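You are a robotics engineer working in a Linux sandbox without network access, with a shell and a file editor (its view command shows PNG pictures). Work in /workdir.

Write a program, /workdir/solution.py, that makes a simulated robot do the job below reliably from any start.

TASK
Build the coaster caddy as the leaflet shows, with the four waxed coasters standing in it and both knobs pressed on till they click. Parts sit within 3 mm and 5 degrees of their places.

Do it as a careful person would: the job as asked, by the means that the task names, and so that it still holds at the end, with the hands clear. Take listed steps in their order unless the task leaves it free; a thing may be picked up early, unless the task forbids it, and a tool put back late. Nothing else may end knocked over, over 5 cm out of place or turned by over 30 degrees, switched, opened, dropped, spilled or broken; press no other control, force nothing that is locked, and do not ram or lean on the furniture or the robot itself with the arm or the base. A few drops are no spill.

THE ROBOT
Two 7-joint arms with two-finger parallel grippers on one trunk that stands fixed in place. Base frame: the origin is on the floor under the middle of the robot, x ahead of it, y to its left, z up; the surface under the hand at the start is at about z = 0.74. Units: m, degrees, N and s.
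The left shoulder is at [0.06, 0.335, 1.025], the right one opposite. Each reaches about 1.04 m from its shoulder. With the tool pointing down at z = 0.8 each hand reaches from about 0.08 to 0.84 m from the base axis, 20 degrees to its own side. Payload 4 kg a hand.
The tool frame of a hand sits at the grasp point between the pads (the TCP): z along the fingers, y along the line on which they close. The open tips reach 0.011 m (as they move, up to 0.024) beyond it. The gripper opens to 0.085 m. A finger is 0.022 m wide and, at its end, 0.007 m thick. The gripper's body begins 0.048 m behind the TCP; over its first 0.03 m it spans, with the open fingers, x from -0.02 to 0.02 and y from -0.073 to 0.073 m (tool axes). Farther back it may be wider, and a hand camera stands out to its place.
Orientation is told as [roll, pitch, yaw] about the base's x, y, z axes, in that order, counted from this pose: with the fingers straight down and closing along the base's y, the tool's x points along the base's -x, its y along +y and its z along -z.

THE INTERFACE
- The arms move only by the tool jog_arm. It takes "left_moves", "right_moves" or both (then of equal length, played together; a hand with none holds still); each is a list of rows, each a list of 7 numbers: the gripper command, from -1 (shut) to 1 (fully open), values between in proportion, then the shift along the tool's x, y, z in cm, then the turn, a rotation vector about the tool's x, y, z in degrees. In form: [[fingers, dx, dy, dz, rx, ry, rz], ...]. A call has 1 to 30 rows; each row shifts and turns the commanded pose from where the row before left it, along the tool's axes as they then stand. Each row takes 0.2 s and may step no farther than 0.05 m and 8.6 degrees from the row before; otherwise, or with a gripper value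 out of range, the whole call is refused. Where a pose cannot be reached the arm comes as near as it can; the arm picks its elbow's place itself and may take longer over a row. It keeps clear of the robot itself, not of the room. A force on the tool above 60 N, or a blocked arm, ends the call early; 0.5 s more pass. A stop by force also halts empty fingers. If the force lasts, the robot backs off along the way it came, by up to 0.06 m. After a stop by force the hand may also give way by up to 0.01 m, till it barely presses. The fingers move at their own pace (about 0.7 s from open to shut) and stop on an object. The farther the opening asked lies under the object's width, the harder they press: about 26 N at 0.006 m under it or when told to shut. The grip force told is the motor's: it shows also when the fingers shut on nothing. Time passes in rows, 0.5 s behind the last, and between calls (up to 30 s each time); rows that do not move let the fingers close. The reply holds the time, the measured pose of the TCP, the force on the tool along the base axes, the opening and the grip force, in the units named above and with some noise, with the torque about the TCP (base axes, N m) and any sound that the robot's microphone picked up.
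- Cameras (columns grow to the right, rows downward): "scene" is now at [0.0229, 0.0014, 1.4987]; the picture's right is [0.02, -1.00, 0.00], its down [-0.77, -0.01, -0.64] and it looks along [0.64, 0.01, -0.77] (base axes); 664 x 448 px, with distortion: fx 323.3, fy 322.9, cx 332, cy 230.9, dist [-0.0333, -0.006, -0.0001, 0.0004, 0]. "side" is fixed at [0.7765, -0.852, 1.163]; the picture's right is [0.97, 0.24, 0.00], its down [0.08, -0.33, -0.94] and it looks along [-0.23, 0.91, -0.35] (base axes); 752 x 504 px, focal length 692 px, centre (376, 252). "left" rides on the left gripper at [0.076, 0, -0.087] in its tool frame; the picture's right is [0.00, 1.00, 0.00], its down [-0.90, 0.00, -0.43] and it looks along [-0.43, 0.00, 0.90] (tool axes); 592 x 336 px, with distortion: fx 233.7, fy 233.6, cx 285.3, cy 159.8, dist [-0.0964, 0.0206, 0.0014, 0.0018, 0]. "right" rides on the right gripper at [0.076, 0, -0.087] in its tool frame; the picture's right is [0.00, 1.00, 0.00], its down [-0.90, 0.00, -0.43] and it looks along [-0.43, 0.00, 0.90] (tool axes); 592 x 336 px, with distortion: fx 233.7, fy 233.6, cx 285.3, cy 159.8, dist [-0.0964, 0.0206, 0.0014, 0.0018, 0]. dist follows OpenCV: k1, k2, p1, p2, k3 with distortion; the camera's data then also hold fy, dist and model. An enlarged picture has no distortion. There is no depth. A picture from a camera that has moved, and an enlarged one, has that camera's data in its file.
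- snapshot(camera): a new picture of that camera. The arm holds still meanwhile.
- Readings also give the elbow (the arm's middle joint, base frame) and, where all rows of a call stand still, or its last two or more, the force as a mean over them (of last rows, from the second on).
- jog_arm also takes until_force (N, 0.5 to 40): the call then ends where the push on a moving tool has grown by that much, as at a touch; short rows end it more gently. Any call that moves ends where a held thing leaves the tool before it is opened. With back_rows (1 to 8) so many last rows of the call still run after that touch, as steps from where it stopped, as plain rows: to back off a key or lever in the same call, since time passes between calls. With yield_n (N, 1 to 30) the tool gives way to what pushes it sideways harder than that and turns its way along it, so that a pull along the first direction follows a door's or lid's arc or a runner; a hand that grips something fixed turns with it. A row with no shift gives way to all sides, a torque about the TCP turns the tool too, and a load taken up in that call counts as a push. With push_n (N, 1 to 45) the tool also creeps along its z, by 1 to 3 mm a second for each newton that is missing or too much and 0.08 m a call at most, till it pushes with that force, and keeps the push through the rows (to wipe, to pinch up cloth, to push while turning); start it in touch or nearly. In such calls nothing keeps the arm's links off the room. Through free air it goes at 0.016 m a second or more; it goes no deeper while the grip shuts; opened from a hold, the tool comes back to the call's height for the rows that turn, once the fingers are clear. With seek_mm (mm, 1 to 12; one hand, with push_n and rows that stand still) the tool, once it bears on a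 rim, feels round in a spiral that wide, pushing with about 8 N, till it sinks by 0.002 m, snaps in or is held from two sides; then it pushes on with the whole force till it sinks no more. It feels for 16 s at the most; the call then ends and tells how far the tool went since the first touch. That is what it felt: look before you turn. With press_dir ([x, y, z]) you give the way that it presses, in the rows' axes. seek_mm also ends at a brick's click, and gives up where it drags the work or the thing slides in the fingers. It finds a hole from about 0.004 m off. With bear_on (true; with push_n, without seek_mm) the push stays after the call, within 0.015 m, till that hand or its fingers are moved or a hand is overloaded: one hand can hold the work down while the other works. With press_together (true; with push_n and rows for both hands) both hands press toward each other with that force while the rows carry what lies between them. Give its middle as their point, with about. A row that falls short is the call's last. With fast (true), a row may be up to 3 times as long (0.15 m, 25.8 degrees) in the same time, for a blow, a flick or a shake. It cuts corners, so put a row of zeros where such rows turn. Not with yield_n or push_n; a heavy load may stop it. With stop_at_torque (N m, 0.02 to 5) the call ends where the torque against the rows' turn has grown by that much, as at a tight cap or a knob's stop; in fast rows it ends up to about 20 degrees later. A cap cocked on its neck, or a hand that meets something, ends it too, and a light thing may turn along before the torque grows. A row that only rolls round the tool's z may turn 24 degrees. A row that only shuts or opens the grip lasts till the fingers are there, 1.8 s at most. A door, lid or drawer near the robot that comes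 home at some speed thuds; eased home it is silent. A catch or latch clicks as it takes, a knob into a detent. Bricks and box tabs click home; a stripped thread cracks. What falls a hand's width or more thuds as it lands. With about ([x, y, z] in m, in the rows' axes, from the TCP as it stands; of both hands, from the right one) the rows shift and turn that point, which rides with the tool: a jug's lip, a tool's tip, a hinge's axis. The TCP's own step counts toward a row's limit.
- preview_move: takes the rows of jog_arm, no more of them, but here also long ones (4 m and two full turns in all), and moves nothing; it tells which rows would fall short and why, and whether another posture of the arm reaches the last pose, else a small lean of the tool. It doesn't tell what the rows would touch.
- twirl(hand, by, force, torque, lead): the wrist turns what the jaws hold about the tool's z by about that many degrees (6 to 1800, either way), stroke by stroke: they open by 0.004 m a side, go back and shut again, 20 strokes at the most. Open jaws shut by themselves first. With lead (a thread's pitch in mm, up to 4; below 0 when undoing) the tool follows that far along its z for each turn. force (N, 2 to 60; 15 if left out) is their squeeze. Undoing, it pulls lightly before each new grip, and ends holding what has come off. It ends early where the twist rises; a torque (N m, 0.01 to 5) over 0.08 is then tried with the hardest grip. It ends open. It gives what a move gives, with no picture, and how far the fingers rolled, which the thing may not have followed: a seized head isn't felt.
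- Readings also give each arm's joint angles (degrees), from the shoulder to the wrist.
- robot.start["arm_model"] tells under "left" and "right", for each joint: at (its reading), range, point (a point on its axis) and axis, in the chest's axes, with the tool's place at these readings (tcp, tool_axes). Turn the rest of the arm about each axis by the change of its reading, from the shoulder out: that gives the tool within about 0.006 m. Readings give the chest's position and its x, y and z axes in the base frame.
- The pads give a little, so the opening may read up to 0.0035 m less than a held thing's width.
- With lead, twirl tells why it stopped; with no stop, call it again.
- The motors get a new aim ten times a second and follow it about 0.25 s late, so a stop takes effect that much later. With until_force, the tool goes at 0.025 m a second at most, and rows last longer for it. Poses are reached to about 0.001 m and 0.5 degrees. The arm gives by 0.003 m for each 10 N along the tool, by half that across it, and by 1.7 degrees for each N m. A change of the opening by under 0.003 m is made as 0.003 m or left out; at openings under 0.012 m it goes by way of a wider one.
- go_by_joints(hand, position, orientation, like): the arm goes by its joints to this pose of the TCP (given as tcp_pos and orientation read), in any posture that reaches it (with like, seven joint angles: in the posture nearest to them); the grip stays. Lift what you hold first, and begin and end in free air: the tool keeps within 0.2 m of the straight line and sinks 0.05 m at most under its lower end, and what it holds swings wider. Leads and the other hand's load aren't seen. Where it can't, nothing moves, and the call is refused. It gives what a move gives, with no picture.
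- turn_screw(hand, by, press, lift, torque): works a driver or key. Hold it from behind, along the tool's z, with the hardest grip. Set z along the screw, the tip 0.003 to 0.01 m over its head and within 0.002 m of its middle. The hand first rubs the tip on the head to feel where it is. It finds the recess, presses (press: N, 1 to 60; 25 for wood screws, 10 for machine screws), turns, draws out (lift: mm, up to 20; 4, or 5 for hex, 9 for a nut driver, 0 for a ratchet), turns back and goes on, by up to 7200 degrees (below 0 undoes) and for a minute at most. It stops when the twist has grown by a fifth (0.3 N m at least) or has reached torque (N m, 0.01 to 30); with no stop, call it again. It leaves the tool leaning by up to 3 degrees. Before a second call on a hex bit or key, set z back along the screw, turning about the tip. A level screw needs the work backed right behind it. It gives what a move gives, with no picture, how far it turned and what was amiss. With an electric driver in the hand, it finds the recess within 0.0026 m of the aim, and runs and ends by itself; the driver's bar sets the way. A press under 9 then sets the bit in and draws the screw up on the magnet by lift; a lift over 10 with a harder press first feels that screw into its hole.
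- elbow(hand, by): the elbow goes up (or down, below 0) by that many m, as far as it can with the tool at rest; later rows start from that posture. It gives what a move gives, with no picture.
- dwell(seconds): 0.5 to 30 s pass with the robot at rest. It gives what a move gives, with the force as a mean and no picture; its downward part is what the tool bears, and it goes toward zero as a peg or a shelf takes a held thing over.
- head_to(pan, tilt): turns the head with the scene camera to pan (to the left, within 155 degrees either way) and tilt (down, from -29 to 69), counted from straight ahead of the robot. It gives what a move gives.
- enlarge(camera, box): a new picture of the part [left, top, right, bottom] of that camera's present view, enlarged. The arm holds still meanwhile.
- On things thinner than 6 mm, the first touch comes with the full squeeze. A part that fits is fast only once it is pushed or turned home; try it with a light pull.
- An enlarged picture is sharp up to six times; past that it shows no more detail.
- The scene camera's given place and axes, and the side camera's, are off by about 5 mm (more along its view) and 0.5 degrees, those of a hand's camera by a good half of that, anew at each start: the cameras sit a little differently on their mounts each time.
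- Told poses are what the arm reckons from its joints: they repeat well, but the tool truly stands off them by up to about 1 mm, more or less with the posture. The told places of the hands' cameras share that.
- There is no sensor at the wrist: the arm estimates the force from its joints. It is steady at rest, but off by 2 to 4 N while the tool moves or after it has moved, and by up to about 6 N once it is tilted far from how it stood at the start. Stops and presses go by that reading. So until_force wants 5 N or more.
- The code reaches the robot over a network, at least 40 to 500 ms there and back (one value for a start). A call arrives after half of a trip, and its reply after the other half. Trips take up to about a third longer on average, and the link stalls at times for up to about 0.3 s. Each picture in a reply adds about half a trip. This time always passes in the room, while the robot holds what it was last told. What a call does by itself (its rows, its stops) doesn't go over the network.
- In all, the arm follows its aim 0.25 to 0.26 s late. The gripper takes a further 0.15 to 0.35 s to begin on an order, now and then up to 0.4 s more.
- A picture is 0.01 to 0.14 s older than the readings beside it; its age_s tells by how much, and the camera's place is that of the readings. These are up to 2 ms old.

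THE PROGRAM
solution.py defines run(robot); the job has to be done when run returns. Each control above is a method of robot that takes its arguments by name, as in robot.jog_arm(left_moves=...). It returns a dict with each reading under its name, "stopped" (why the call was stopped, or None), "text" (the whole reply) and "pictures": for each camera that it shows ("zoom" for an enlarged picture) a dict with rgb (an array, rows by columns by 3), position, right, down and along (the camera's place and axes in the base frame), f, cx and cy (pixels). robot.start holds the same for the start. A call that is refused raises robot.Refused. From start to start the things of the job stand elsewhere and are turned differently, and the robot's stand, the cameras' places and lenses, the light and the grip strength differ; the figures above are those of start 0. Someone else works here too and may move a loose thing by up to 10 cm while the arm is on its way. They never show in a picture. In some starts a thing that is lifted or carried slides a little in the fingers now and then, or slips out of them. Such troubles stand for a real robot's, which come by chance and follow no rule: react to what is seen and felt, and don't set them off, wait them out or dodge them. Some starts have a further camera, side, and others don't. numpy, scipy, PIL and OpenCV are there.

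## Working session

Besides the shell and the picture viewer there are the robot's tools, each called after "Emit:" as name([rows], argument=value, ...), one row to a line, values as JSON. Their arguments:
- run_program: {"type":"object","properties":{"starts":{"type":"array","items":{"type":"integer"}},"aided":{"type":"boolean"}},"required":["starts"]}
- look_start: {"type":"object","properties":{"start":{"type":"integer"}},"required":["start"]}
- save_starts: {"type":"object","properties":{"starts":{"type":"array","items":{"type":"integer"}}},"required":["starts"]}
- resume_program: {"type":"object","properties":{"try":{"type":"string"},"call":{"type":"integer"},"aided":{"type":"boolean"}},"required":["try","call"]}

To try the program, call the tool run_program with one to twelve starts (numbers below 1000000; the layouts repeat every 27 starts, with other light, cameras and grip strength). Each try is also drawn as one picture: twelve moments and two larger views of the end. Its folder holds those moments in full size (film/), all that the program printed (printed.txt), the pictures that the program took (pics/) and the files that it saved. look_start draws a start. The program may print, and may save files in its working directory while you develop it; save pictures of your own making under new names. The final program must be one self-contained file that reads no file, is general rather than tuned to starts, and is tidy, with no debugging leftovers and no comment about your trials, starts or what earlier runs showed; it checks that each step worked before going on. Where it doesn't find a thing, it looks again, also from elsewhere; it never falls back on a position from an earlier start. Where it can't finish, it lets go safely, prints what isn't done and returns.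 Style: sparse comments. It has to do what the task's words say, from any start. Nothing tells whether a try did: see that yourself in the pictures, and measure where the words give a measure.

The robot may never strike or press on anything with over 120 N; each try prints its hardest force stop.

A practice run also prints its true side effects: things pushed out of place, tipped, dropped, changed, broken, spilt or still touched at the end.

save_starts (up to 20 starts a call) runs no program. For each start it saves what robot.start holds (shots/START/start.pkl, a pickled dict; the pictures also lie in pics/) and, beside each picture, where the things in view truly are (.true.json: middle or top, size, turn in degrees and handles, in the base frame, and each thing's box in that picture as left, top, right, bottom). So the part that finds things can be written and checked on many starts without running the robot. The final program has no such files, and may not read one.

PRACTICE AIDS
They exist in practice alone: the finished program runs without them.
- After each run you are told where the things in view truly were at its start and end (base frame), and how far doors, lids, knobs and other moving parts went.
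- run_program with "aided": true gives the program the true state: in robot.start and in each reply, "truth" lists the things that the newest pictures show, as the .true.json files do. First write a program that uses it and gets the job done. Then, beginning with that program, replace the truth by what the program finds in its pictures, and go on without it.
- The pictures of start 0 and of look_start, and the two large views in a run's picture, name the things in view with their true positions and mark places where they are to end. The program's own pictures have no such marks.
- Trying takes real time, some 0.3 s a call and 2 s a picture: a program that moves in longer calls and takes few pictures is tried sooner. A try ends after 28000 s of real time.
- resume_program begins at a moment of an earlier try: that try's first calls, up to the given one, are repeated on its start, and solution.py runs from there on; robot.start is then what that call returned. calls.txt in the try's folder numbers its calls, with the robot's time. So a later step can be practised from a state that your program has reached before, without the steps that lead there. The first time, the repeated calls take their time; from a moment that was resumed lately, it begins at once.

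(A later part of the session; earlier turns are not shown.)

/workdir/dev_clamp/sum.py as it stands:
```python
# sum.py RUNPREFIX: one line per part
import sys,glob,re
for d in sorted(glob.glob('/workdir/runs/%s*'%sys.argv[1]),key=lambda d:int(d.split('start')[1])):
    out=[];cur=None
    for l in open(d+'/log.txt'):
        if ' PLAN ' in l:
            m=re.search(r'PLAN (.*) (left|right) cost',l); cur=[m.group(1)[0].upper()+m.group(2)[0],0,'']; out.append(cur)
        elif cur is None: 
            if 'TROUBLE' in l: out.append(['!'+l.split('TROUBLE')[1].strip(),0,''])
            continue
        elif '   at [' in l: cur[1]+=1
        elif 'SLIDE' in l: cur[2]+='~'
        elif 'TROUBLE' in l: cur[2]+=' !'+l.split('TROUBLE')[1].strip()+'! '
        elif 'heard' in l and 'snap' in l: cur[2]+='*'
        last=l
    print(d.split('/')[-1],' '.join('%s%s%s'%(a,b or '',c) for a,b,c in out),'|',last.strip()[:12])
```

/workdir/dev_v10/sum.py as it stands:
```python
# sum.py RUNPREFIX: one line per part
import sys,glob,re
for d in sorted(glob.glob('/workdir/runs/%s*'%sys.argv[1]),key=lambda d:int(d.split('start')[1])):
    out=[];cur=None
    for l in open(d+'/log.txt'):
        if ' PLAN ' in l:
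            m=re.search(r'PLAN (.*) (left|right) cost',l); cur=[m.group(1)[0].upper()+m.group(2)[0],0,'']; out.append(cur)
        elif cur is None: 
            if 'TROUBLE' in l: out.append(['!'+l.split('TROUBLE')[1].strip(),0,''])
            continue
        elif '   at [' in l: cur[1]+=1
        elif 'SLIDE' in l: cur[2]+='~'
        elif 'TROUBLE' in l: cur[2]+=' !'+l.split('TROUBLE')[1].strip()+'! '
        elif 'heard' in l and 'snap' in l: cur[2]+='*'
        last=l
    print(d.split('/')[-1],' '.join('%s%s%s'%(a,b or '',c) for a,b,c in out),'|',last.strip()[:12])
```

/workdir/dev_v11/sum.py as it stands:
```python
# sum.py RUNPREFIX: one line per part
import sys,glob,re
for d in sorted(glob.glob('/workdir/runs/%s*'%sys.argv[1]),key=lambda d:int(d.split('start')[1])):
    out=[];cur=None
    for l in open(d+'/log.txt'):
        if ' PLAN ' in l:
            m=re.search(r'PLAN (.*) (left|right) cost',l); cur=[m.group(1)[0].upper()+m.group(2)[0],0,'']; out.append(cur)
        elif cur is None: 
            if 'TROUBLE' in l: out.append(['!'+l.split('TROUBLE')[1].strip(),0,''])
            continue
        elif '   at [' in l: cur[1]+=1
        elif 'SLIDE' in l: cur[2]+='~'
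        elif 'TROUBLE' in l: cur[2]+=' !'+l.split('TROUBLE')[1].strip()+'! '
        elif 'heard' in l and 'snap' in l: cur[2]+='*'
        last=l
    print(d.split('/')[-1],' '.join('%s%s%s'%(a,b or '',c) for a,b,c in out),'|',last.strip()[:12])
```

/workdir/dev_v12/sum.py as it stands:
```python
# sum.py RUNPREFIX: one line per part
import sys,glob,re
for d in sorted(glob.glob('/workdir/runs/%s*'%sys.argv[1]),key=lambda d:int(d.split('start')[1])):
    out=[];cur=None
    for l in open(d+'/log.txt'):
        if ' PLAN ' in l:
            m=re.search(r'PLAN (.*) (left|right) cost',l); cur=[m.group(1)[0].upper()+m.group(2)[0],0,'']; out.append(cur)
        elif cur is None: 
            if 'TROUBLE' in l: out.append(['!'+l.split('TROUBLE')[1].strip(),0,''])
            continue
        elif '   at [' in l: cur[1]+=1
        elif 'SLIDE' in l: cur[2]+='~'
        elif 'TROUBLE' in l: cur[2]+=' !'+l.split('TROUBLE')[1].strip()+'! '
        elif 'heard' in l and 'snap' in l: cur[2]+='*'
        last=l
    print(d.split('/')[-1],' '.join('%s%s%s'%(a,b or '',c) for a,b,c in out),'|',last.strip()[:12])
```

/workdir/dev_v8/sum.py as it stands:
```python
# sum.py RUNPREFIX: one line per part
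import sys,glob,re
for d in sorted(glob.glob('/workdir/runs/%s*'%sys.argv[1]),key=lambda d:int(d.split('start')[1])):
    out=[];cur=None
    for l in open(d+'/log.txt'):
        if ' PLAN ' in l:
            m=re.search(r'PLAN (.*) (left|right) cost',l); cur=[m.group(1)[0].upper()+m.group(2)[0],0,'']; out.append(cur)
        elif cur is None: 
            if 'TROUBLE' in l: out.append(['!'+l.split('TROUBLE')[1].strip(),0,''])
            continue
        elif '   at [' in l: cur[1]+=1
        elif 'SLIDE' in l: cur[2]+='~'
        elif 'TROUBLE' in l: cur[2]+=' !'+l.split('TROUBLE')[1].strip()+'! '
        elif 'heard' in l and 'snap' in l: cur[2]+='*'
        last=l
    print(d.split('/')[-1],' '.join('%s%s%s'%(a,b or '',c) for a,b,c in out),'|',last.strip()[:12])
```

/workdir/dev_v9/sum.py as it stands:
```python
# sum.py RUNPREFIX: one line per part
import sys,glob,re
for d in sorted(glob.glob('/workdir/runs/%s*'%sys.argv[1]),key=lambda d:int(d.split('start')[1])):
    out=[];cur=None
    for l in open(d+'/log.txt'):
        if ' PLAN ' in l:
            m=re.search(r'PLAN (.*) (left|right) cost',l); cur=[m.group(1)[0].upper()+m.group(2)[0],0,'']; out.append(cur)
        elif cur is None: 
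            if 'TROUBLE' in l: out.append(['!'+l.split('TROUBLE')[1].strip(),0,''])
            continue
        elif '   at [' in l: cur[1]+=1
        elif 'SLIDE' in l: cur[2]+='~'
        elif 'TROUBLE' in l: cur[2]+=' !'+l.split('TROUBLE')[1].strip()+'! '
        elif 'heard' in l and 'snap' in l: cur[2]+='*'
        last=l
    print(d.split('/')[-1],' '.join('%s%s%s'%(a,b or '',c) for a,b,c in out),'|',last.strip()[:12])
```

Emit:
resume_program(try="068_start218", call=160)

```text
start 218: the program ran to its end; ended at 870 s after 279 calls; force stops 0; side effects: none; picture: runs/069_start218/film.png
truly, at the start (base frame, m): caddy base middle [0.647, 0.034, 0.75], turned 131.0 degrees; waxed coaster middle [0.45, 0.236, 0.792], turned 45.0 degrees; waxed coaster middle [0.482, 0.204, 0.792], turned 45.0 degrees; waxed coaster middle [0.515, 0.171, 0.792], turned 45.0 degrees; waxed coaster middle [0.547, 0.139, 0.792], turned 45.0 degrees; caddy end piece middle [0.783, -0.098, 0.83], turned -45.0 degrees; caddy rail middle [0.43, -0.032, 0.751], turned -39.0 degrees; caddy end piece middle [0.829, -0.143, 0.83], turned -45.0 degrees; caddy rail middle [0.484, -0.001, 0.751], turned -55.0 degrees; caddy handle bar middle [0.612, -0.143, 0.746], turned -71.0 degrees; caddy knob middle [0.736, -0.094, 0.751], turned 158.0 degrees; caddy knob middle [0.894, -0.059, 0.751], turned -170.0 degrees; coaster caddy leaflet middle [0.771, 0.196, 0.873], turned -44.0 degrees
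truly, at the end (base frame, m): caddy base middle [0.633, 0.075, 0.75], turned 135.0 degrees; waxed coaster middle [0.66, 0.048, 0.793], turned 45.0 degrees; waxed coaster middle [0.642, 0.065, 0.793], turned 45.0 degrees; waxed coaster middle [0.624, 0.084, 0.793], turned 44.0 degrees; waxed coaster middle [0.607, 0.103, 0.793], turned 44.0 degrees; caddy end piece middle [0.587, 0.122, 0.831], turned 134.0 degrees; caddy rail middle [0.673, 0.113, 0.787], turned -45.0 degrees; caddy end piece middle [0.68, 0.028, 0.831], turned -46.0 degrees; caddy rail middle [0.594, 0.037, 0.787], turned -45.0 degrees; caddy handle bar middle [0.633, 0.075, 0.898], turned -45.0 degrees; caddy knob middle [0.587, 0.122, 0.915], turned -176.0 degrees; caddy knob middle [0.68, 0.028, 0.915], turned -156.0 degrees
```

```bash
cd /workdir; python3 dev/sum.py 069 | cut -c1-500; grep -n "NOTE push\|NOTE proud\|TROUBLE" runs/069_start218/log.txt | cut -c1-200; awk '/NOTE pushes/{f=1} f' runs/069_start218/log.txt | grep -v "fit " | cut -c1-200 | head -50
```

```text
069_start218 Rl2 Cl4 Cl4 Cl~ !the coaster slid in the fingers!  Cl4 Cl4 Hl2 Kr2* Kr2* | 775 end
42: 280 NOTE pushes [(1, 'left', '(607.6 181.3 811.0 | [  0.    0.  134.5])')]
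71: 327 NOTE proud -0.3
169: 476 TROUBLE the coaster slid in the fingers
324: 685 NOTE proud 1.4
367: 761 NOTE proud 1.1
 280 NOTE pushes [(1, 'left', '(607.6 181.3 811.0 | [  0.    0.  134.5])')]
 286   #199 t372 l 27  [0.62, 0.0693, 0.963] [0.0, 0.1, 134.8] F [0.4, -0.9, 0.3] w 0.01 J [ 21  47 -10  51   7  82  17]  
 288   #200 t374 l 7  [0.6708, 0.118, 0.9256] [-0.1, 0.1, 134.8] F [0.2, -0.2, 0.4] w 0.01 J [16 53 -9 45  7 82 23]  
 291   #201 t378 l 17 {'until_force': 9} [0.6706, 0.1173, 0.8436] [-0.1, 0.1, 134.8] F [0.0, -0.5, 0.4] w 0.01 J [16 57 -9 53  8 71 22]  
 293   #203 snapshot left
 293     held [ 1 ] weight 2.01
 295   #204 t382 l 7 {'until_force': 7} [0.6701, 0.1182, 0.8287] [-0.1, 0.1, 134.8] F [0.7, -0.5, 0.5] w 0.01 J [16 58 -9 54  8 69 22]  
 295       at [0.24 0.16] h 14.9
 300   #205 t386 l 19 {'until_force': 7} [0.6712, 0.1171, 0.8138] [-0.1, 0.1, 134.8] F [0.3, 0.2, 1.1] w 0.01 J [16 59 -9 55  8 67 22] STOP stopped in row 19 (left hand): F
 300       at [-1.32  0.15] h -0.0
 301   #206 t388 l 2  [0.6705, 0.1176, 0.8138] [-0.1, 0.1, 134.8] F [0.6, 0.0, 0.3] w 0.0219 J [16 58 -9 55  8 67 22]  
 303   #207 t391 l 9  [0.6704, 0.118, 0.8841] [-0.1, 0.1, 134.8] F [-0.8, -1.3, -1.3] w 0.0219 J [16 55 -9 50  8 76 22]  
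 303   #208 preview every row is in reach
 304   #209 t392 l 4  [0.6702, 0.1182, 0.9518] [-0.1, 0.1, 134.7] F [0.7, -1.4, -0.6] w 0.0219 J [16 52 -9 42  7 86 23]  
 305   #210 t394 l 3  [0.5994, 0.1899, 0.9584] [0.0, 0.2, 134.4] F [0.6, -1.7, -0.5] w 0.0 J [  9  38 -10  69   6  73  27]  
 306   #211 t395 l 2  [0.5993, 0.1895, 0.9589] [0.0, 0.2, 134.4] F [0.8, -1.5, 0.0] w 0.0 J [  9  38 -10  69   6  73  27]  
 308   #212 t398 l 11  [0.6003, 0.1891, 0.8465] [0.0, 0.2, 134.4] F [0.0, -1.3, 0.8] w 0.0 J [  9  45 -10  78   8  57  25]  
 311   #213 t400 l 7 {'until_force': 10} [0.6002, 0.1892, 0.8219] [0.0, 0.2, 134.4] F [1.1, -1.0, 1.2] w 0.0 J [ 9 47 -9 80  8 54 25]  
 314   #214 t404 l 13 {'until_force': 9} [0.6066, 0.1827, 0.8196] [0.2, 0.3, 134.4] F [0.6, -1.4, 0.2] w 0.0 J [10 48 -9 78  8 55 25] STOP stopped in row 12 (left hand): F
 316   #215 t406 l 9  [0.6008, 0.1886, 0.8624] [0.1, 0.4, 134.4] F [0.2, -0.5, -0.9] w 0.0 J [  9  44 -10  77   8  59  26]  
 316   #216 preview every row is in reach
 318   #217 t408 l 6  [0.6, 0.1895, 0.9705] [0.1, 0.4, 134.4] F [0.5, -0.6, -0.9] w 0.0 J [  9  38 -11  68   6  75  27]  
 320   #218 t410 l 4  [0.6727, 0.1154, 0.958] [0.1, 0.2, 134.4] F [-0.6, -0.2, -0.9] w 0.0 J [16 53 -9 40  7 88 24]  
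 320   #219 t411 l 2  [0.6725, 0.1157, 0.9581] [0.1, 0.4, 134.4] F [-0.6, -0.4, -1.3] w 0.0 J [16 53 -9 40  7 87 24]  
 323   #220 t414 l 10  [0.6729, 0.1162, 0.8549] [0.1, 0.3, 134.4] F [-0.1, -0.5, 0.8] w 0.0 J [16 56 -9 52  8 72 23]  
 324   #221 t416 l 7 {'until_force': 10} [0.6728, 0.1154, 0.8297] [-0.2, 0.0, 134.9] F [-0.1, -1.0, 0.8] w 0.0 J [16 58 -8 53  8 69 22]  
 327   #222 t419 l 12 {'until_force': 7} [0.6734, 0.1153, 0.8217] [-0.1, 0.1, 134.8] F [-0.5, -1.2, 0.9] w 0.0 J [16 58 -8 53  8 68 22] STOP stopped in row 12 (left hand): F
 327 NOTE proud -0.3
 330   #223 t421 l 7  [0.6732, 0.1157, 0.8718] [-0.1, 0.1, 134.8] F [-0.2, -0.9, -0.4] w 0.0 J [16 56 -9 50  8 75 22]  
 330 NOTE touch True
 330 STATE at call 223
 333   #224 preview every row is in reach
 333 PLAN coaster Grip left cost 2.13 part (547.3 137.7 745.0 | [ 0.   0.  44.8]) grip (-43.2 0.0 102.6 | [  0. -20.   0.]) rock 0 seat (39.0 0.0 -14.0 | [  0.   0. -90.]) 2
 334   #225 preview every row is in reach
 335   #226 t425 l 2  [0.6731, 0.1157, 0.9027] [-0.1, 0.1, 134.8] F [0.2, -0.7, -1.5] w 0.0 J [16 54 -9 47  7 79 23]  
 337   #227 t428 l 14  [0.5163, 0.1074, 0.9343] [0.1, -20.0, 44.8] F [-0.6, -0.7, 0.8] w 0.0852 J [ 24  33 -22  90  36  64  75]  
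 339   #229 snapshot left
 341   #230 t432 l 4  [0.5158, 0.1079, 0.934] [0.1, -19.9, 44.8] F [-0.5, -0.4, 0.7] w 0.0308 J [ 24  33 -22  90  36  63  75]  
 344   #231 t437 l 18 {'until_force': 10} [0.516, 0.1082, 0.8471] [0.2, -19.9, 44.8] F [-1.0, -0.9, 0.3] w 0.0308 J [ 26  40 -18  96  41  52  68]  
 346   #232 t438 l 2  [0.516, 0.1082, 0.8475] [0.2, -19.9, 44.8] F [-1.0, -0.9, 0.7] w 0.0151 J [ 26  40 -18  96  41  52  68]  
 348   #234 snapshot left
 354   #235 t446 l 27  [0.5155, 0.1081, 1.0087] [0.1, -19.8, 44.8] F [-0.3, -1.2, -1.7] w 0.0148 J [ 23  28 -24  82  32  74  82]  
 359   #236 t450 l 8  [0.5733, 0.0674, 1.0315] [2.0, -23.4, 44.0] F [-0.3, 0.3, -0.5] w 0.0148 J [ 29  38 -21  62  36  85  85]  
 365   #237 t455 l 24 {'until_force': 9} [0.5734, 0.0674, 0.9157] [2.0, -23.5, 43.9] F [0.3, -0.4, -0.5] w 0.0148 J [ 29  43 -19  74  39  70  76]  
 368   #239 snapshot left
 368     held [ 1 ] weight 3.21
 371   #240 t459 l 7 {'until_force': 7} [0.5733, 0.0677, 0.9037] [2.0, -23.5, 44.0] F [0.0, -0.5, -0.3] w 0.0148 J [ 29  44 -19  75  40  69  75]  
 371       at [ 0.22 -0.43] h 58.1
 375   #241 t463 l 17 {'until_force': 7} [0.5747, 0.0686, 0.8655] [2.0, -23.5, 44.0] F [-0.6, -0.3, -0.3] w 0.0148 J [ 30  47 -18  78  41  64  73]  
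 375       at [ 0.05 -0.77] h 19.9
```

```bash
cd /workdir && cat mk.sh && ./mk.sh && wc -l solution.py && ls runs | tail -5
```

```text
#!/bin/sh
# ./mk.sh [final]
cd /workdir
if [ "$1" = final ]; then cat dev/p[0-9]_*.py > solution.py; else cat dev/p[0-9]_*.py dev/dbg.py > solution.py; fi
python3 -m py_compile solution.py && wc -l solution.py
2408 solution.py
2408 solution.py
068_start220
068_start221
068_start222
068_start223
069_start218
```

Emit:
run_program(starts=[224,225,226,227,228,229,230,231,232,233,234,235])

```text
start 224: the program ran to its end; ended at 739 s after 371 calls; force stops 0; side effects: none; picture: runs/070_start224/film.png
truly, at the start (base frame, m): caddy base middle [0.403, -0.169, 0.75], turned -65.0 degrees; waxed coaster middle [0.435, 0.149, 0.792], turned 0.0 degrees; waxed coaster middle [0.435, 0.103, 0.792], turned 0.0 degrees; waxed coaster middle [0.435, 0.057, 0.792], turned 0.0 degrees; waxed coaster middle [0.435, 0.011, 0.792], turned 0.0 degrees; caddy end piece middle [0.435, -0.323, 0.83], turned -90.0 degrees; caddy rail middle [0.256, 0.03, 0.751], turned -84.0 degrees; caddy end piece middle [0.435, -0.387, 0.83], turned -90.0 degrees; caddy rail middle [0.311, 0.041, 0.751], turned 77.0 degrees; caddy handle bar middle [0.248, -0.444, 0.746], turned 93.0 degrees; caddy knob middle [0.46, -0.483, 0.751], turned 130.0 degrees; caddy knob middle [0.323, -0.371, 0.751], turned -129.0 degrees; red hose plug middle [0.395, -0.528, 0.747], turned -90.0 degrees; red hose plug middle [0.395, -0.582, 0.747], turned -90.0 degrees; green hose plug middle [0.395, -0.64, 0.747], turned -90.0 degrees; green hose plug middle [0.395, -0.694, 0.747], turned -90.0 degrees
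truly, at the end (base frame, m): caddy base middle [0.406, -0.169, 0.75], turned -66.0 degrees; waxed coaster middle [0.422, -0.205, 0.793], turned 25.0 degrees; waxed coaster middle [0.412, -0.18, 0.793], turned 24.0 degrees; waxed coaster middle [0.402, -0.157, 0.793], turned 24.0 degrees; waxed coaster middle [0.391, -0.133, 0.793], turned 24.0 degrees; caddy end piece middle [0.38, -0.109, 0.831], turned -66.0 degrees; caddy rail middle [0.356, -0.192, 0.787], turned -66.0 degrees; caddy end piece middle [0.434, -0.229, 0.831], turned -66.0 degrees; caddy rail middle [0.457, -0.146, 0.787], turned 114.0 degrees; caddy handle bar middle [0.407, -0.169, 0.898], turned 114.0 degrees; caddy knob middle [0.434, -0.229, 0.915], turned 154.0 degrees; caddy knob middle [0.38, -0.109, 0.915], turned -137.0 degrees; green trainer hose middle [0.303, -0.705, 0.744]; red trainer hose middle [0.303, -0.593, 0.744]; green hose plug middle [0.395, -0.694, 0.747], turned -90.0 degrees; green hose plug middle [0.395, -0.64, 0.747], turned -90.0 degrees

start 225: the program ran to its end; ended at 1055 s after 585 calls; force stops 0; side effects: none; picture: runs/070_start225/film.png
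truly, at the start (base frame, m): caddy base middle [0.529, -0.095, 0.75], turned 18.0 degrees; waxed coaster middle [0.535, 0.199, 0.792], turned 0.0 degrees; waxed coaster middle [0.535, 0.153, 0.792], turned 0.0 degrees; waxed coaster middle [0.535, 0.107, 0.792], turned 0.0 degrees; waxed coaster middle [0.535, 0.061, 0.792], turned 0.0 degrees; caddy end piece middle [0.535, -0.273, 0.83], turned -90.0 degrees; caddy rail middle [0.349, 0.134, 0.751], turned -93.0 degrees; caddy end piece middle [0.535, -0.337, 0.83], turned -90.0 degrees; caddy rail middle [0.421, 0.125, 0.751], turned -71.0 degrees; caddy handle bar middle [0.379, -0.125, 0.746], turned -90.0 degrees; caddy knob middle [0.675, -0.365, 0.751], turned 61.0 degrees; caddy knob middle [0.468, -0.395, 0.751], turned 156.0 degrees; coaster caddy leaflet middle [0.746, -0.106, 0.873], turned -90.0 degrees; red hose plug middle [0.495, -0.478, 0.747], turned -90.0 degrees; red hose plug middle [0.495, -0.532, 0.747], turned -90.0 degrees; red trainer hose middle [0.403, -0.543, 0.744]
truly, at the end (base frame, m): caddy base middle [0.407, -0.119, 0.75], turned 11.0 degrees; waxed coaster middle [0.369, -0.126, 0.793], turned -78.0 degrees; waxed coaster middle [0.395, -0.121, 0.793], turned -79.0 degrees; waxed coaster middle [0.42, -0.116, 0.793], turned -79.0 degrees; waxed coaster middle [0.445, -0.111, 0.793], turned -79.0 degrees; caddy end piece middle [0.343, -0.132, 0.831], turned -169.0 degrees; caddy rail middle [0.418, -0.172, 0.787], turned -169.0 degrees; caddy end piece middle [0.472, -0.106, 0.831], turned 11.0 degrees; caddy rail middle [0.397, -0.064, 0.787], turned -169.0 degrees; caddy handle bar middle [0.407, -0.118, 0.898], turned 11.0 degrees; caddy knob middle [0.472, -0.106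, 0.915], turned 88.0 degrees; caddy knob middle [0.343, -0.132, 0.915], turned 168.0 degrees; green trainer hose middle [0.403, -0.655, 0.744]

start 226: the program ran to its end; ended at 715 s after 321 calls; force stops 0; side effects: none; picture: runs/070_start226/film.png
truly, at the start (base frame, m): caddy base middle [0.545, -0.016, 0.75], turned -76.0 degrees; waxed coaster middle [0.535, 0.299, 0.792], turned 0.0 degrees; waxed coaster middle [0.535, 0.253, 0.792], turned 0.0 degrees; waxed coaster middle [0.535, 0.207, 0.792], turned 0.0 degrees; waxed coaster middle [0.535, 0.161, 0.792], turned 0.0 degrees; caddy end piece middle [0.535, -0.173, 0.83], turned -90.0 degrees; caddy rail middle [0.386, 0.225, 0.751], turned -89.0 degrees; caddy end piece middle [0.535, -0.237, 0.83], turned -90.0 degrees; caddy rail middle [0.337, 0.2, 0.751], turned -84.0 degrees; caddy handle bar middle [0.399, 0.009, 0.746], turned -97.0 degrees; caddy knob middle [0.438, -0.272, 0.751], turned -180.0 degrees; caddy knob middle [0.398, -0.165, 0.751], turned 180.0 degrees; coaster caddy leaflet middle [0.75, 0.017, 0.873], turned -91.0 degrees; red hose plug middle [0.495, -0.378, 0.747], turned -90.0 degrees; red hose plug middle [0.495, -0.432, 0.747], turned -90.0 degrees; red trainer hose middle [0.403, -0.443, 0.744]
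truly, at the end (base frame, m): caddy base middle [0.538, -0.016, 0.75], turned -76.0 degrees; waxed coaster middle [0.547, -0.054, 0.793], turned 15.0 degrees; waxed coaster middle [0.541, -0.029, 0.793], turned 15.0 degrees; waxed coaster middle [0.534, -0.004, 0.793], turned 14.0 degrees; waxed coaster middle [0.529, 0.022, 0.793], turned 14.0 degrees; caddy end piece middle [0.521, 0.048, 0.831], turned -75.0 degrees; caddy rail middle [0.484, -0.03, 0.787], turned -75.0 degrees; caddy end piece middle [0.554, -0.08, 0.831], turned -76.0 degrees; caddy rail middle [0.591, -0.002, 0.787], turned -76.0 degrees; caddy handle bar middle [0.538, -0.017, 0.898], turned -75.0 degrees; caddy knob middle [0.554, -0.08, 0.915], turned -165.0 degrees; caddy knob middle [0.521, 0.047, 0.915], turned -166.0 degrees

start 227: the program ran to its end; ended at 823 s after 370 calls; force stops 0; side effects: none; picture: runs/070_start227/film.png
truly, at the start (base frame, m): caddy base middle [0.532, 0.032, 0.75], turned -90.0 degrees; waxed coaster middle [0.535, 0.299, 0.792], turned 0.0 degrees; waxed coaster middle [0.535, 0.253, 0.792], turned 0.0 degrees; waxed coaster middle [0.535, 0.207, 0.792], turned 0.0 degrees; waxed coaster middle [0.535, 0.161, 0.792], turned 0.0 degrees; caddy end piece middle [0.535, -0.173, 0.83], turned -90.0 degrees; caddy rail middle [0.372, 0.139, 0.751], turned -92.0 degrees; caddy end piece middle [0.535, -0.237, 0.83], turned -90.0 degrees; caddy rail middle [0.422, 0.196, 0.751], turned -85.0 degrees; caddy handle bar middle [0.393, -0.072, 0.746], turned -61.0 degrees; caddy knob middle [0.51, -0.307, 0.751], turned 37.0 degrees; caddy knob middle [0.515, -0.106, 0.751], turned -90.0 degrees; coaster caddy leaflet middle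 [0.72, -0.013, 0.873], turned -89.0 degrees; red hose plug middle [0.495, -0.378, 0.747], turned -90.0 degrees; red hose plug middle [0.495, -0.432, 0.747], turned -90.0 degrees; red trainer hose middle [0.403, -0.443, 0.744]
truly, at the end (base frame, m): caddy base middle [0.532, 0.033, 0.75], turned -90.0 degrees; waxed coaster middle [0.531, -0.006, 0.793], turned 0.0 degrees; waxed coaster middle [0.531, 0.02, 0.793], turned 0.0 degrees; waxed coaster middle [0.532, 0.046, 0.793], turned -1.0 degrees; waxed coaster middle [0.533, 0.072, 0.793], turned -1.0 degrees; caddy end piece middle [0.532, 0.099, 0.831], turned -90.0 degrees; caddy rail middle [0.477, 0.033, 0.787], turned -90.0 degrees; caddy end piece middle [0.531, -0.033, 0.831], turned -90.0 degrees; caddy rail middle [0.587, 0.033, 0.787], turned -90.0 degrees; caddy handle bar middle [0.532, 0.033, 0.898], turned -90.0 degrees; caddy knob middle [0.532, 0.1, 0.915], turned 66.0 degrees; caddy knob middle [0.531, -0.034, 0.915], turned -91.0 degrees

start 228: the program ran to its end; ended at 629 s after 324 calls; force stops 0; side effects: none; picture: runs/070_start228/film.png
truly, at the start (base frame, m): caddy base middle [0.426, -0.101, 0.75], turned -88.0 degrees; waxed coaster middle [0.435, 0.199, 0.792], turned 0.0 degrees; waxed coaster middle [0.435, 0.153, 0.792], turned 0.0 degrees; waxed coaster middle [0.435, 0.107, 0.792], turned 0.0 degrees; waxed coaster middle [0.435, 0.061, 0.792], turned 0.0 degrees; caddy end piece middle [0.435, -0.273, 0.83], turned -90.0 degrees; caddy rail middle [0.27, 0.106, 0.751], turned -85.0 degrees; caddy end piece middle [0.435, -0.337, 0.83], turned -90.0 degrees; caddy rail middle [0.32, 0.068, 0.751], turned 85.0 degrees; caddy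 handle bar middle [0.27, -0.127, 0.746], turned -106.0 degrees; caddy knob middle [0.417, -0.402, 0.751], turned 158.0 degrees; caddy knob middle [0.276, -0.25, 0.751], turned 123.0 degrees; coaster caddy leaflet middle [0.637, -0.11, 0.873], turned -92.0 degrees; red hose plug middle [0.395, -0.478, 0.747], turned -90.0 degrees; red hose plug middle [0.395, -0.532, 0.747], turned -90.0 degrees; red trainer hose middle [0.303, -0.543, 0.744]
truly, at the end (base frame, m): caddy base middle [0.428, -0.103, 0.75], turned -87.0 degrees; waxed coaster middle [0.426, -0.064, 0.793], turned 2.0 degrees; waxed coaster middle [0.428, -0.09, 0.793], turned 3.0 degrees; waxed coaster middle [0.429, -0.116, 0.793], turned 3.0 degrees; waxed coaster middle [0.43, -0.142, 0.793], turned 3.0 degrees; caddy end piece middle [0.426, -0.037, 0.831], turned -87.0 degrees; caddy rail middle [0.373, -0.105, 0.787], turned -88.0 degrees; caddy end piece middle [0.431, -0.168, 0.831], turned -87.0 degrees; caddy rail middle [0.483, -0.1, 0.787], turned 92.0 degrees; caddy handle bar middle [0.428, -0.103, 0.898], turned -88.0 degrees; caddy knob middle [0.431, -0.168, 0.915], turned -169.0 degrees; caddy knob middle [0.426, -0.037, 0.915], turned 156.0 degrees; green trainer hose middle [0.303, -0.655, 0.744]; red trainer hose middle [0.303, -0.543, 0.744]; green hose plug middle [0.395, -0.644, 0.747], turned -90.0 degrees

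start 229: the program ran to its end; ended at 3228 s after 1672 calls; force stops 0; side effects: none; picture: runs/070_start229/film.png
truly, at the start (base frame, m): caddy base middle [0.449, -0.134, 0.75], turned -100.0 degrees; waxed coaster middle [0.435, 0.199, 0.792], turned 0.0 degrees; waxed coaster middle [0.435, 0.153, 0.792], turned 0.0 degrees; waxed coaster middle [0.435, 0.107, 0.792], turned 0.0 degrees; waxed coaster middle [0.435, 0.061, 0.792], turned 0.0 degrees; caddy end piece middle [0.435, -0.273, 0.83], turned -90.0 degrees; caddy rail middle [0.271, 0.123, 0.751], turned -65.0 degrees; caddy end piece middle [0.435, -0.337, 0.83], turned -90.0 degrees; caddy rail middle [0.34, 0.06, 0.751], turned -89.0 degrees; caddy handle bar middle [0.29, -0.096, 0.746], turned -90.0 degrees; caddy knob middle [0.304, -0.23, 0.751], turned 146.0 degrees; caddy knob middle [0.234, -0.079, 0.751], turned -170.0 degrees; coaster caddy leaflet middle [0.646, -0.056, 0.873], turned -89.0 degrees; red hose plug middle [0.395, -0.478, 0.747], turned -90.0 degrees; red hose plug middle [0.395, -0.532, 0.747], turned -90.0 degrees
truly, at the end (base frame, m): caddy base middle [0.449, -0.112, 0.75], turned -98.0 degrees; waxed coaster middle [0.435, 0.199, 0.792], turned 0.0 degrees; waxed coaster middle [0.435, 0.153, 0.792], turned 0.0 degrees; waxed coaster middle [0.435, 0.107, 0.792], turned 0.0 degrees; waxed coaster middle [0.435, 0.061, 0.792], turned 0.0 degrees; caddy end piece middle [0.213, -0.055, 0.765], turned 97.0 degrees; caddy rail middle [0.394, -0.099, 0.771], turned -98.0 degrees; caddy end piece middle [0.459, -0.207, 0.824], turned -98.0 degrees; caddy rail middle [0.34, 0.06, 0.751], turned -89.0 degrees; caddy handle bar middle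 [0.29, -0.096, 0.746], turned -90.0 degrees; caddy knob middle [0.304, -0.23, 0.751], turned 146.0 degrees; caddy knob middle [0.232, -0.07, 0.751], turned -167.0 degrees; green trainer hose middle [0.303, -0.655, 0.744]; red trainer hose middle [0.303, -0.543, 0.744]; green hose plug middle [0.395, -0.644, 0.747], turned -90.0 degrees
Stopped: the rail doesn't sit right. Not fitted: 2 x rail, 4 x coaster, 1 x handle bar, 2 x knob.

start 230: the program ran to its end; ended at 903 s after 457 calls; force stops 0; side effects: none; picture: runs/070_start230/film.png
truly, at the start (base frame, m): caddy base middle [0.627, -0.101, 0.75], turned -100.0 degrees; waxed coaster middle [0.635, 0.199, 0.792], turned 0.0 degrees; waxed coaster middle [0.635, 0.153, 0.792], turned 0.0 degrees; waxed coaster middle [0.635, 0.107, 0.792], turned 0.0 degrees; waxed coaster middle [0.635, 0.061, 0.792], turned 0.0 degrees; caddy end piece middle [0.635, -0.273, 0.83], turned -90.0 degrees; caddy rail middle [0.456, 0.126, 0.751], turned -85.0 degrees; caddy end piece middle [0.635, -0.337, 0.83], turned -90.0 degrees; caddy rail middle [0.535, 0.096, 0.751], turned -93.0 degrees; caddy handle bar middle [0.494, -0.154, 0.746], turned 100.0 degrees; caddy knob middle [0.749, -0.363, 0.751], turned -60.0 degrees; caddy knob middle [0.531, -0.272, 0.751], turned -50.0 degrees; red hose plug middle [0.595, -0.478, 0.747], turned -90.0 degrees; red trainer hose middle [0.503, -0.543, 0.744]; red hose plug middle [0.595, -0.532, 0.747], turned -90.0 degrees; coaster caddy leaflet middle [0.845, -0.071, 0.873], turned -88.0 degrees
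truly, at the end (base frame, m): caddy base middle [0.622, -0.1, 0.75], turned -100.0 degrees; waxed coaster middle [0.615, -0.139, 0.793], turned -10.0 degrees; waxed coaster middle [0.62, -0.113, 0.793], turned -10.0 degrees; waxed coaster middle [0.625, -0.088, 0.793], turned -10.0 degrees; waxed coaster middle [0.629, -0.062, 0.793], turned -10.0 degrees; caddy end piece middle [0.634, -0.035, 0.831], turned -100.0 degrees; caddy rail middle [0.567, -0.091, 0.787], turned -100.0 degrees; caddy end piece middle [0.61, -0.166, 0.831], turned -100.0 degrees; caddy rail middle [0.676, -0.11, 0.787], turned -100.0 degrees; caddy handle bar middle [0.622, -0.101, 0.898], turned -100.0 degrees; caddy knob middle [0.634, -0.035, 0.915], turned 62.0 degrees; caddy knob middle [0.61, -0.166, 0.915], turned -30.0 degrees

start 231: the program ran to its end; ended at 754 s after 396 calls; force stops 0; side effects: none; picture: runs/070_start231/film.png
truly, at the start (base frame, m): caddy base middle [0.435, -0.215, 0.75], turned 6.0 degrees; waxed coaster middle [0.435, 0.099, 0.792], turned 0.0 degrees; waxed coaster middle [0.435, 0.053, 0.792], turned 0.0 degrees; waxed coaster middle [0.435, 0.007, 0.792], turned 0.0 degrees; waxed coaster middle [0.435, -0.039, 0.792], turned 0.0 degrees; caddy end piece middle [0.435, -0.373, 0.83], turned -90.0 degrees; caddy rail middle [0.259, 0.021, 0.751], turned -78.0 degrees; caddy end piece middle [0.435, -0.437, 0.83], turned -90.0 degrees; caddy rail middle [0.323, 0.039, 0.751], turned -104.0 degrees; caddy handle bar middle [0.294, -0.338, 0.746], turned -81.0 degrees; caddy knob middle [0.446, -0.489, 0.751], turned 148.0 degrees; caddy knob middle [0.252, -0.494, 0.751], turned 120.0 degrees; red hose plug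 middle [0.395, -0.578, 0.747], turned -90.0 degrees; red hose plug middle [0.395, -0.632, 0.747], turned -90.0 degrees; green hose plug middle [0.395, -0.69, 0.747], turned -90.0 degrees; red trainer hose middle [0.303, -0.643, 0.744]
truly, at the end (base frame, m): caddy base middle [0.438, -0.216, 0.75], turned 5.0 degrees; waxed coaster middle [0.399, -0.219, 0.793], turned -84.0 degrees; waxed coaster middle [0.425, -0.217, 0.793], turned -85.0 degrees; waxed coaster middle [0.451, -0.215, 0.793], turned -85.0 degrees; waxed coaster middle [0.477, -0.212, 0.793], turned -85.0 degrees; caddy end piece middle [0.503, -0.21, 0.831], turned 5.0 degrees; caddy rail middle [0.433, -0.161, 0.787], turned -175.0 degrees; caddy end piece middle [0.372, -0.222, 0.831], turned 5.0 degrees; caddy rail middle [0.443, -0.271, 0.787], turned -175.0 degrees; caddy handle bar middle [0.437, -0.216, 0.898], turned 5.0 degrees; caddy knob middle [0.503, -0.21, 0.915], turned 180.0 degrees; caddy knob middle [0.372, -0.222, 0.915], turned 155.0 degrees; green trainer hose middle [0.303, -0.755, 0.744]; red trainer hose middle [0.303, -0.643, 0.744]; green hose plug middle [0.395, -0.744, 0.747], turned -90.0 degrees; green hose plug middle [0.395, -0.69, 0.747], turned -90.0 degrees

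start 232: the program ran to its end; ended at 610 s after 319 calls; force stops 0; side effects: none; picture: runs/070_start232/film.png
truly, at the start (base frame, m): caddy base middle [0.447, -0.208, 0.75], turned -97.0 degrees; waxed coaster middle [0.485, 0.149, 0.792], turned 0.0 degrees; waxed coaster middle [0.485, 0.103, 0.792], turned 0.0 degrees; waxed coaster middle [0.485, 0.057, 0.792], turned 0.0 degrees; waxed coaster middle [0.485, 0.011, 0.792], turned 0.0 degrees; caddy end piece middle [0.485, -0.323, 0.83], turned -90.0 degrees; caddy rail middle [0.291, -0.089, 0.751], turned 96.0 degrees; caddy end piece middle [0.485, -0.387, 0.83], turned -90.0 degrees; caddy rail middle [0.376, 0.075, 0.751], turned -73.0 degrees; caddy handle bar middle [0.34, -0.15, 0.746], turned -90.0 degrees; caddy knob middle [0.299, -0.37, 0.751], turned 160.0 degrees; caddy knob middle [0.348, -0.355, 0.751], turned -164.0 degrees; coaster caddy leaflet middle [0.679, -0.168, 0.873], turned -92.0 degrees; red hose plug middle [0.445, -0.528, 0.747], turned -90.0 degrees; red hose plug middle [0.445, -0.582, 0.747], turned -90.0 degrees; red trainer hose middle [0.353, -0.593, 0.744]
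truly, at the end (base frame, m): caddy base middle [0.441, -0.207, 0.75], turned -96.0 degrees; waxed coaster middle [0.437, -0.246, 0.793], turned -5.0 degrees; waxed coaster middle [0.44, -0.22, 0.793], turned -5.0 degrees; waxed coaster middle [0.443, -0.194, 0.793], turned -5.0 degrees; waxed coaster middle [0.445, -0.168, 0.793], turned -5.0 degrees; caddy end piece middle [0.448, -0.142, 0.831], turned -95.0 degrees; caddy rail middle [0.386, -0.202, 0.787], turned 84.0 degrees; caddy end piece middle [0.435, -0.273, 0.831], turned -95.0 degrees; caddy rail middle [0.496, -0.212, 0.787], turned -96.0 degrees; caddy handle bar middle [0.441, -0.207, 0.898], turned -96.0 degrees; caddy knob middle [0.448, -0.142, 0.915], turned 125.0 degrees; caddy knob middle [0.435, -0.272, 0.915], turned -140.0 degrees; green trainer hose middle [0.353, -0.705, 0.744]; red trainer hose middle [0.353, -0.593, 0.744]

start 233: the program ran to its end; ended at 706 s after 391 calls; force stops 0; side effects: none; picture: runs/070_start233/film.png
truly, at the start (base frame, m): caddy base middle [0.595, 0.102, 0.75], turned -48.0 degrees; waxed coaster middle [0.379, 0.307, 0.792], turned 45.0 degrees; waxed coaster middle [0.412, 0.274, 0.792], turned 45.0 degrees; waxed coaster middle [0.444, 0.242, 0.792], turned 45.0 degrees; waxed coaster middle [0.477, 0.209, 0.792], turned 45.0 degrees; caddy end piece middle [0.713, -0.027, 0.83], turned -45.0 degrees; caddy rail middle [0.351, 0.1, 0.751], turned 128.0 degrees; caddy end piece middle [0.758, -0.072, 0.83], turned -45.0 degrees; caddy rail middle [0.553, -0.043, 0.751], turned -56.0 degrees; caddy handle bar middle [0.702, -0.169, 0.746], turned 142.0 degrees; caddy knob middle [0.693, -0.231, 0.751], turned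 40.0 degrees; caddy knob middle [0.852, -0.021, 0.751], turned -123.0 degrees; coaster caddy leaflet middle [0.74, 0.24, 0.873], turned -46.0 degrees
truly, at the end (base frame, m): caddy base middle [0.596, 0.101, 0.75], turned -47.0 degrees; waxed coaster middle [0.622, 0.073, 0.793], turned 43.0 degrees; waxed coaster middle [0.605, 0.091, 0.793], turned 43.0 degrees; waxed coaster middle [0.588, 0.111, 0.793], turned 43.0 degrees; waxed coaster middle [0.57, 0.13, 0.793], turned 42.0 degrees; caddy end piece middle [0.552, 0.15, 0.831], turned -47.0 degrees; caddy rail middle [0.637, 0.139, 0.787], turned 133.0 degrees; caddy end piece middle [0.641, 0.053, 0.831], turned -47.0 degrees; caddy rail middle [0.555, 0.064, 0.787], turned -47.0 degrees; caddy handle bar middle [0.596, 0.101, 0.898], turned 133.0 degrees; caddy knob middle [0.641, 0.053, 0.915], turned 83.0 degrees; caddy knob middle [0.552, 0.15, 0.915], turned -143.0 degrees

start 234: the program ran to its end; ended at 848 s after 386 calls; force stops 0; side effects: none; picture: runs/070_start234/film.png
truly, at the start (base frame, m): caddy base middle [0.453, -0.138, 0.75], turned -95.0 degrees; waxed coaster middle [0.435, 0.199, 0.792], turned 0.0 degrees; waxed coaster middle [0.435, 0.153, 0.792], turned 0.0 degrees; waxed coaster middle [0.435, 0.107, 0.792], turned 0.0 degrees; waxed coaster middle [0.435, 0.061, 0.792], turned 0.0 degrees; caddy end piece middle [0.435, -0.273, 0.83], turned -90.0 degrees; caddy rail middle [0.26, 0.117, 0.751], turned -96.0 degrees; caddy end piece middle [0.435, -0.337, 0.83], turned -90.0 degrees; caddy rail middle [0.326, 0.063, 0.751], turned -106.0 degrees; caddy handle bar middle [0.299, -0.123, 0.746], turned 97.0 degrees; caddy knob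 middle [0.305, -0.301, 0.751], turned 71.0 degrees; caddy knob middle [0.556, -0.332, 0.751], turned 2.0 degrees; coaster caddy leaflet middle [0.65, -0.045, 0.873], turned -90.0 degrees; red hose plug middle [0.395, -0.478, 0.747], turned -90.0 degrees; red hose plug middle [0.395, -0.532, 0.747], turned -90.0 degrees
truly, at the end (base frame, m): caddy base middle [0.458, -0.14, 0.75], turned -95.0 degrees; waxed coaster middle [0.454, -0.179, 0.793], turned 175.0 degrees; waxed coaster middle [0.456, -0.153, 0.793], turned 175.0 degrees; waxed coaster middle [0.459, -0.127, 0.793], turned 175.0 degrees; waxed coaster middle [0.461, -0.101, 0.793], turned 176.0 degrees; caddy end piece middle [0.463, -0.075, 0.831], turned -94.0 degrees; caddy rail middle [0.403, -0.136, 0.787], turned -94.0 degrees; caddy end piece middle [0.453, -0.206, 0.831], turned -95.0 degrees; caddy rail middle [0.513, -0.145, 0.787], turned 86.0 degrees; caddy handle bar middle [0.458, -0.141, 0.898], turned 86.0 degrees; caddy knob middle [0.463, -0.075, 0.915], turned 96.0 degrees; caddy knob middle [0.453, -0.206, 0.915], turned 28.0 degrees; green trainer hose middle [0.303, -0.655, 0.744]; red trainer hose middle [0.303, -0.543, 0.744]; green hose plug middle [0.395, -0.644, 0.747], turned -90.0 degrees

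start 235: the program ran to its end; ended at 1087 s after 510 calls; force stops 0; side effects: none; picture: runs/070_start235/film.png
truly, at the start (base frame, m): caddy base middle [0.65, 0.012, 0.75], turned -145.0 degrees; waxed coaster middle [0.45, 0.236, 0.792], turned 45.0 degrees; waxed coaster middle [0.482, 0.204, 0.792], turned 45.0 degrees; waxed coaster middle [0.515, 0.171, 0.792], turned 45.0 degrees; waxed coaster middle [0.547, 0.139, 0.792], turned 45.0 degrees; caddy end piece middle [0.783, -0.098, 0.83], turned -45.0 degrees; caddy rail middle [0.394, 0.052, 0.751], turned -59.0 degrees; caddy end piece middle [0.829, -0.143, 0.83], turned -45.0 degrees; caddy rail middle [0.443, 0.114, 0.751], turned -30.0 degrees; caddy handle bar middle [0.586, -0.137, 0.746], turned -27.0 degrees; caddy knob middle [0.843, -0.255, 0.751], turned 95.0 degrees; caddy knob middle [0.711, -0.214, 0.751], turned -78.0 degrees; coaster caddy leaflet middle [0.815, 0.163, 0.873], turned -45.0 degrees
truly, at the end (base frame, m): caddy base middle [0.647, 0.017, 0.75], turned -146.0 degrees; waxed coaster middle [0.614, -0.004, 0.793], turned -56.0 degrees; waxed coaster middle [0.636, 0.01, 0.793], turned -56.0 degrees; waxed coaster middle [0.658, 0.024, 0.793], turned -56.0 degrees; waxed coaster middle [0.679, 0.04, 0.793], turned -56.0 degrees; caddy end piece middle [0.592, -0.019, 0.831], turned -146.0 degrees; caddy rail middle [0.616, 0.063, 0.787], turned 34.0 degrees; caddy end piece middle [0.702, 0.054, 0.831], turned 34.0 degrees; caddy rail middle [0.678, -0.028, 0.787], turned -146.0 degrees; caddy handle bar middle [0.647, 0.018, 0.898], turned 34.0 degrees; caddy knob middle [0.702, 0.054, 0.915], turned 100.0 degrees; caddy knob middle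 [0.592, -0.019, 0.915], turned -35.0 degrees
```

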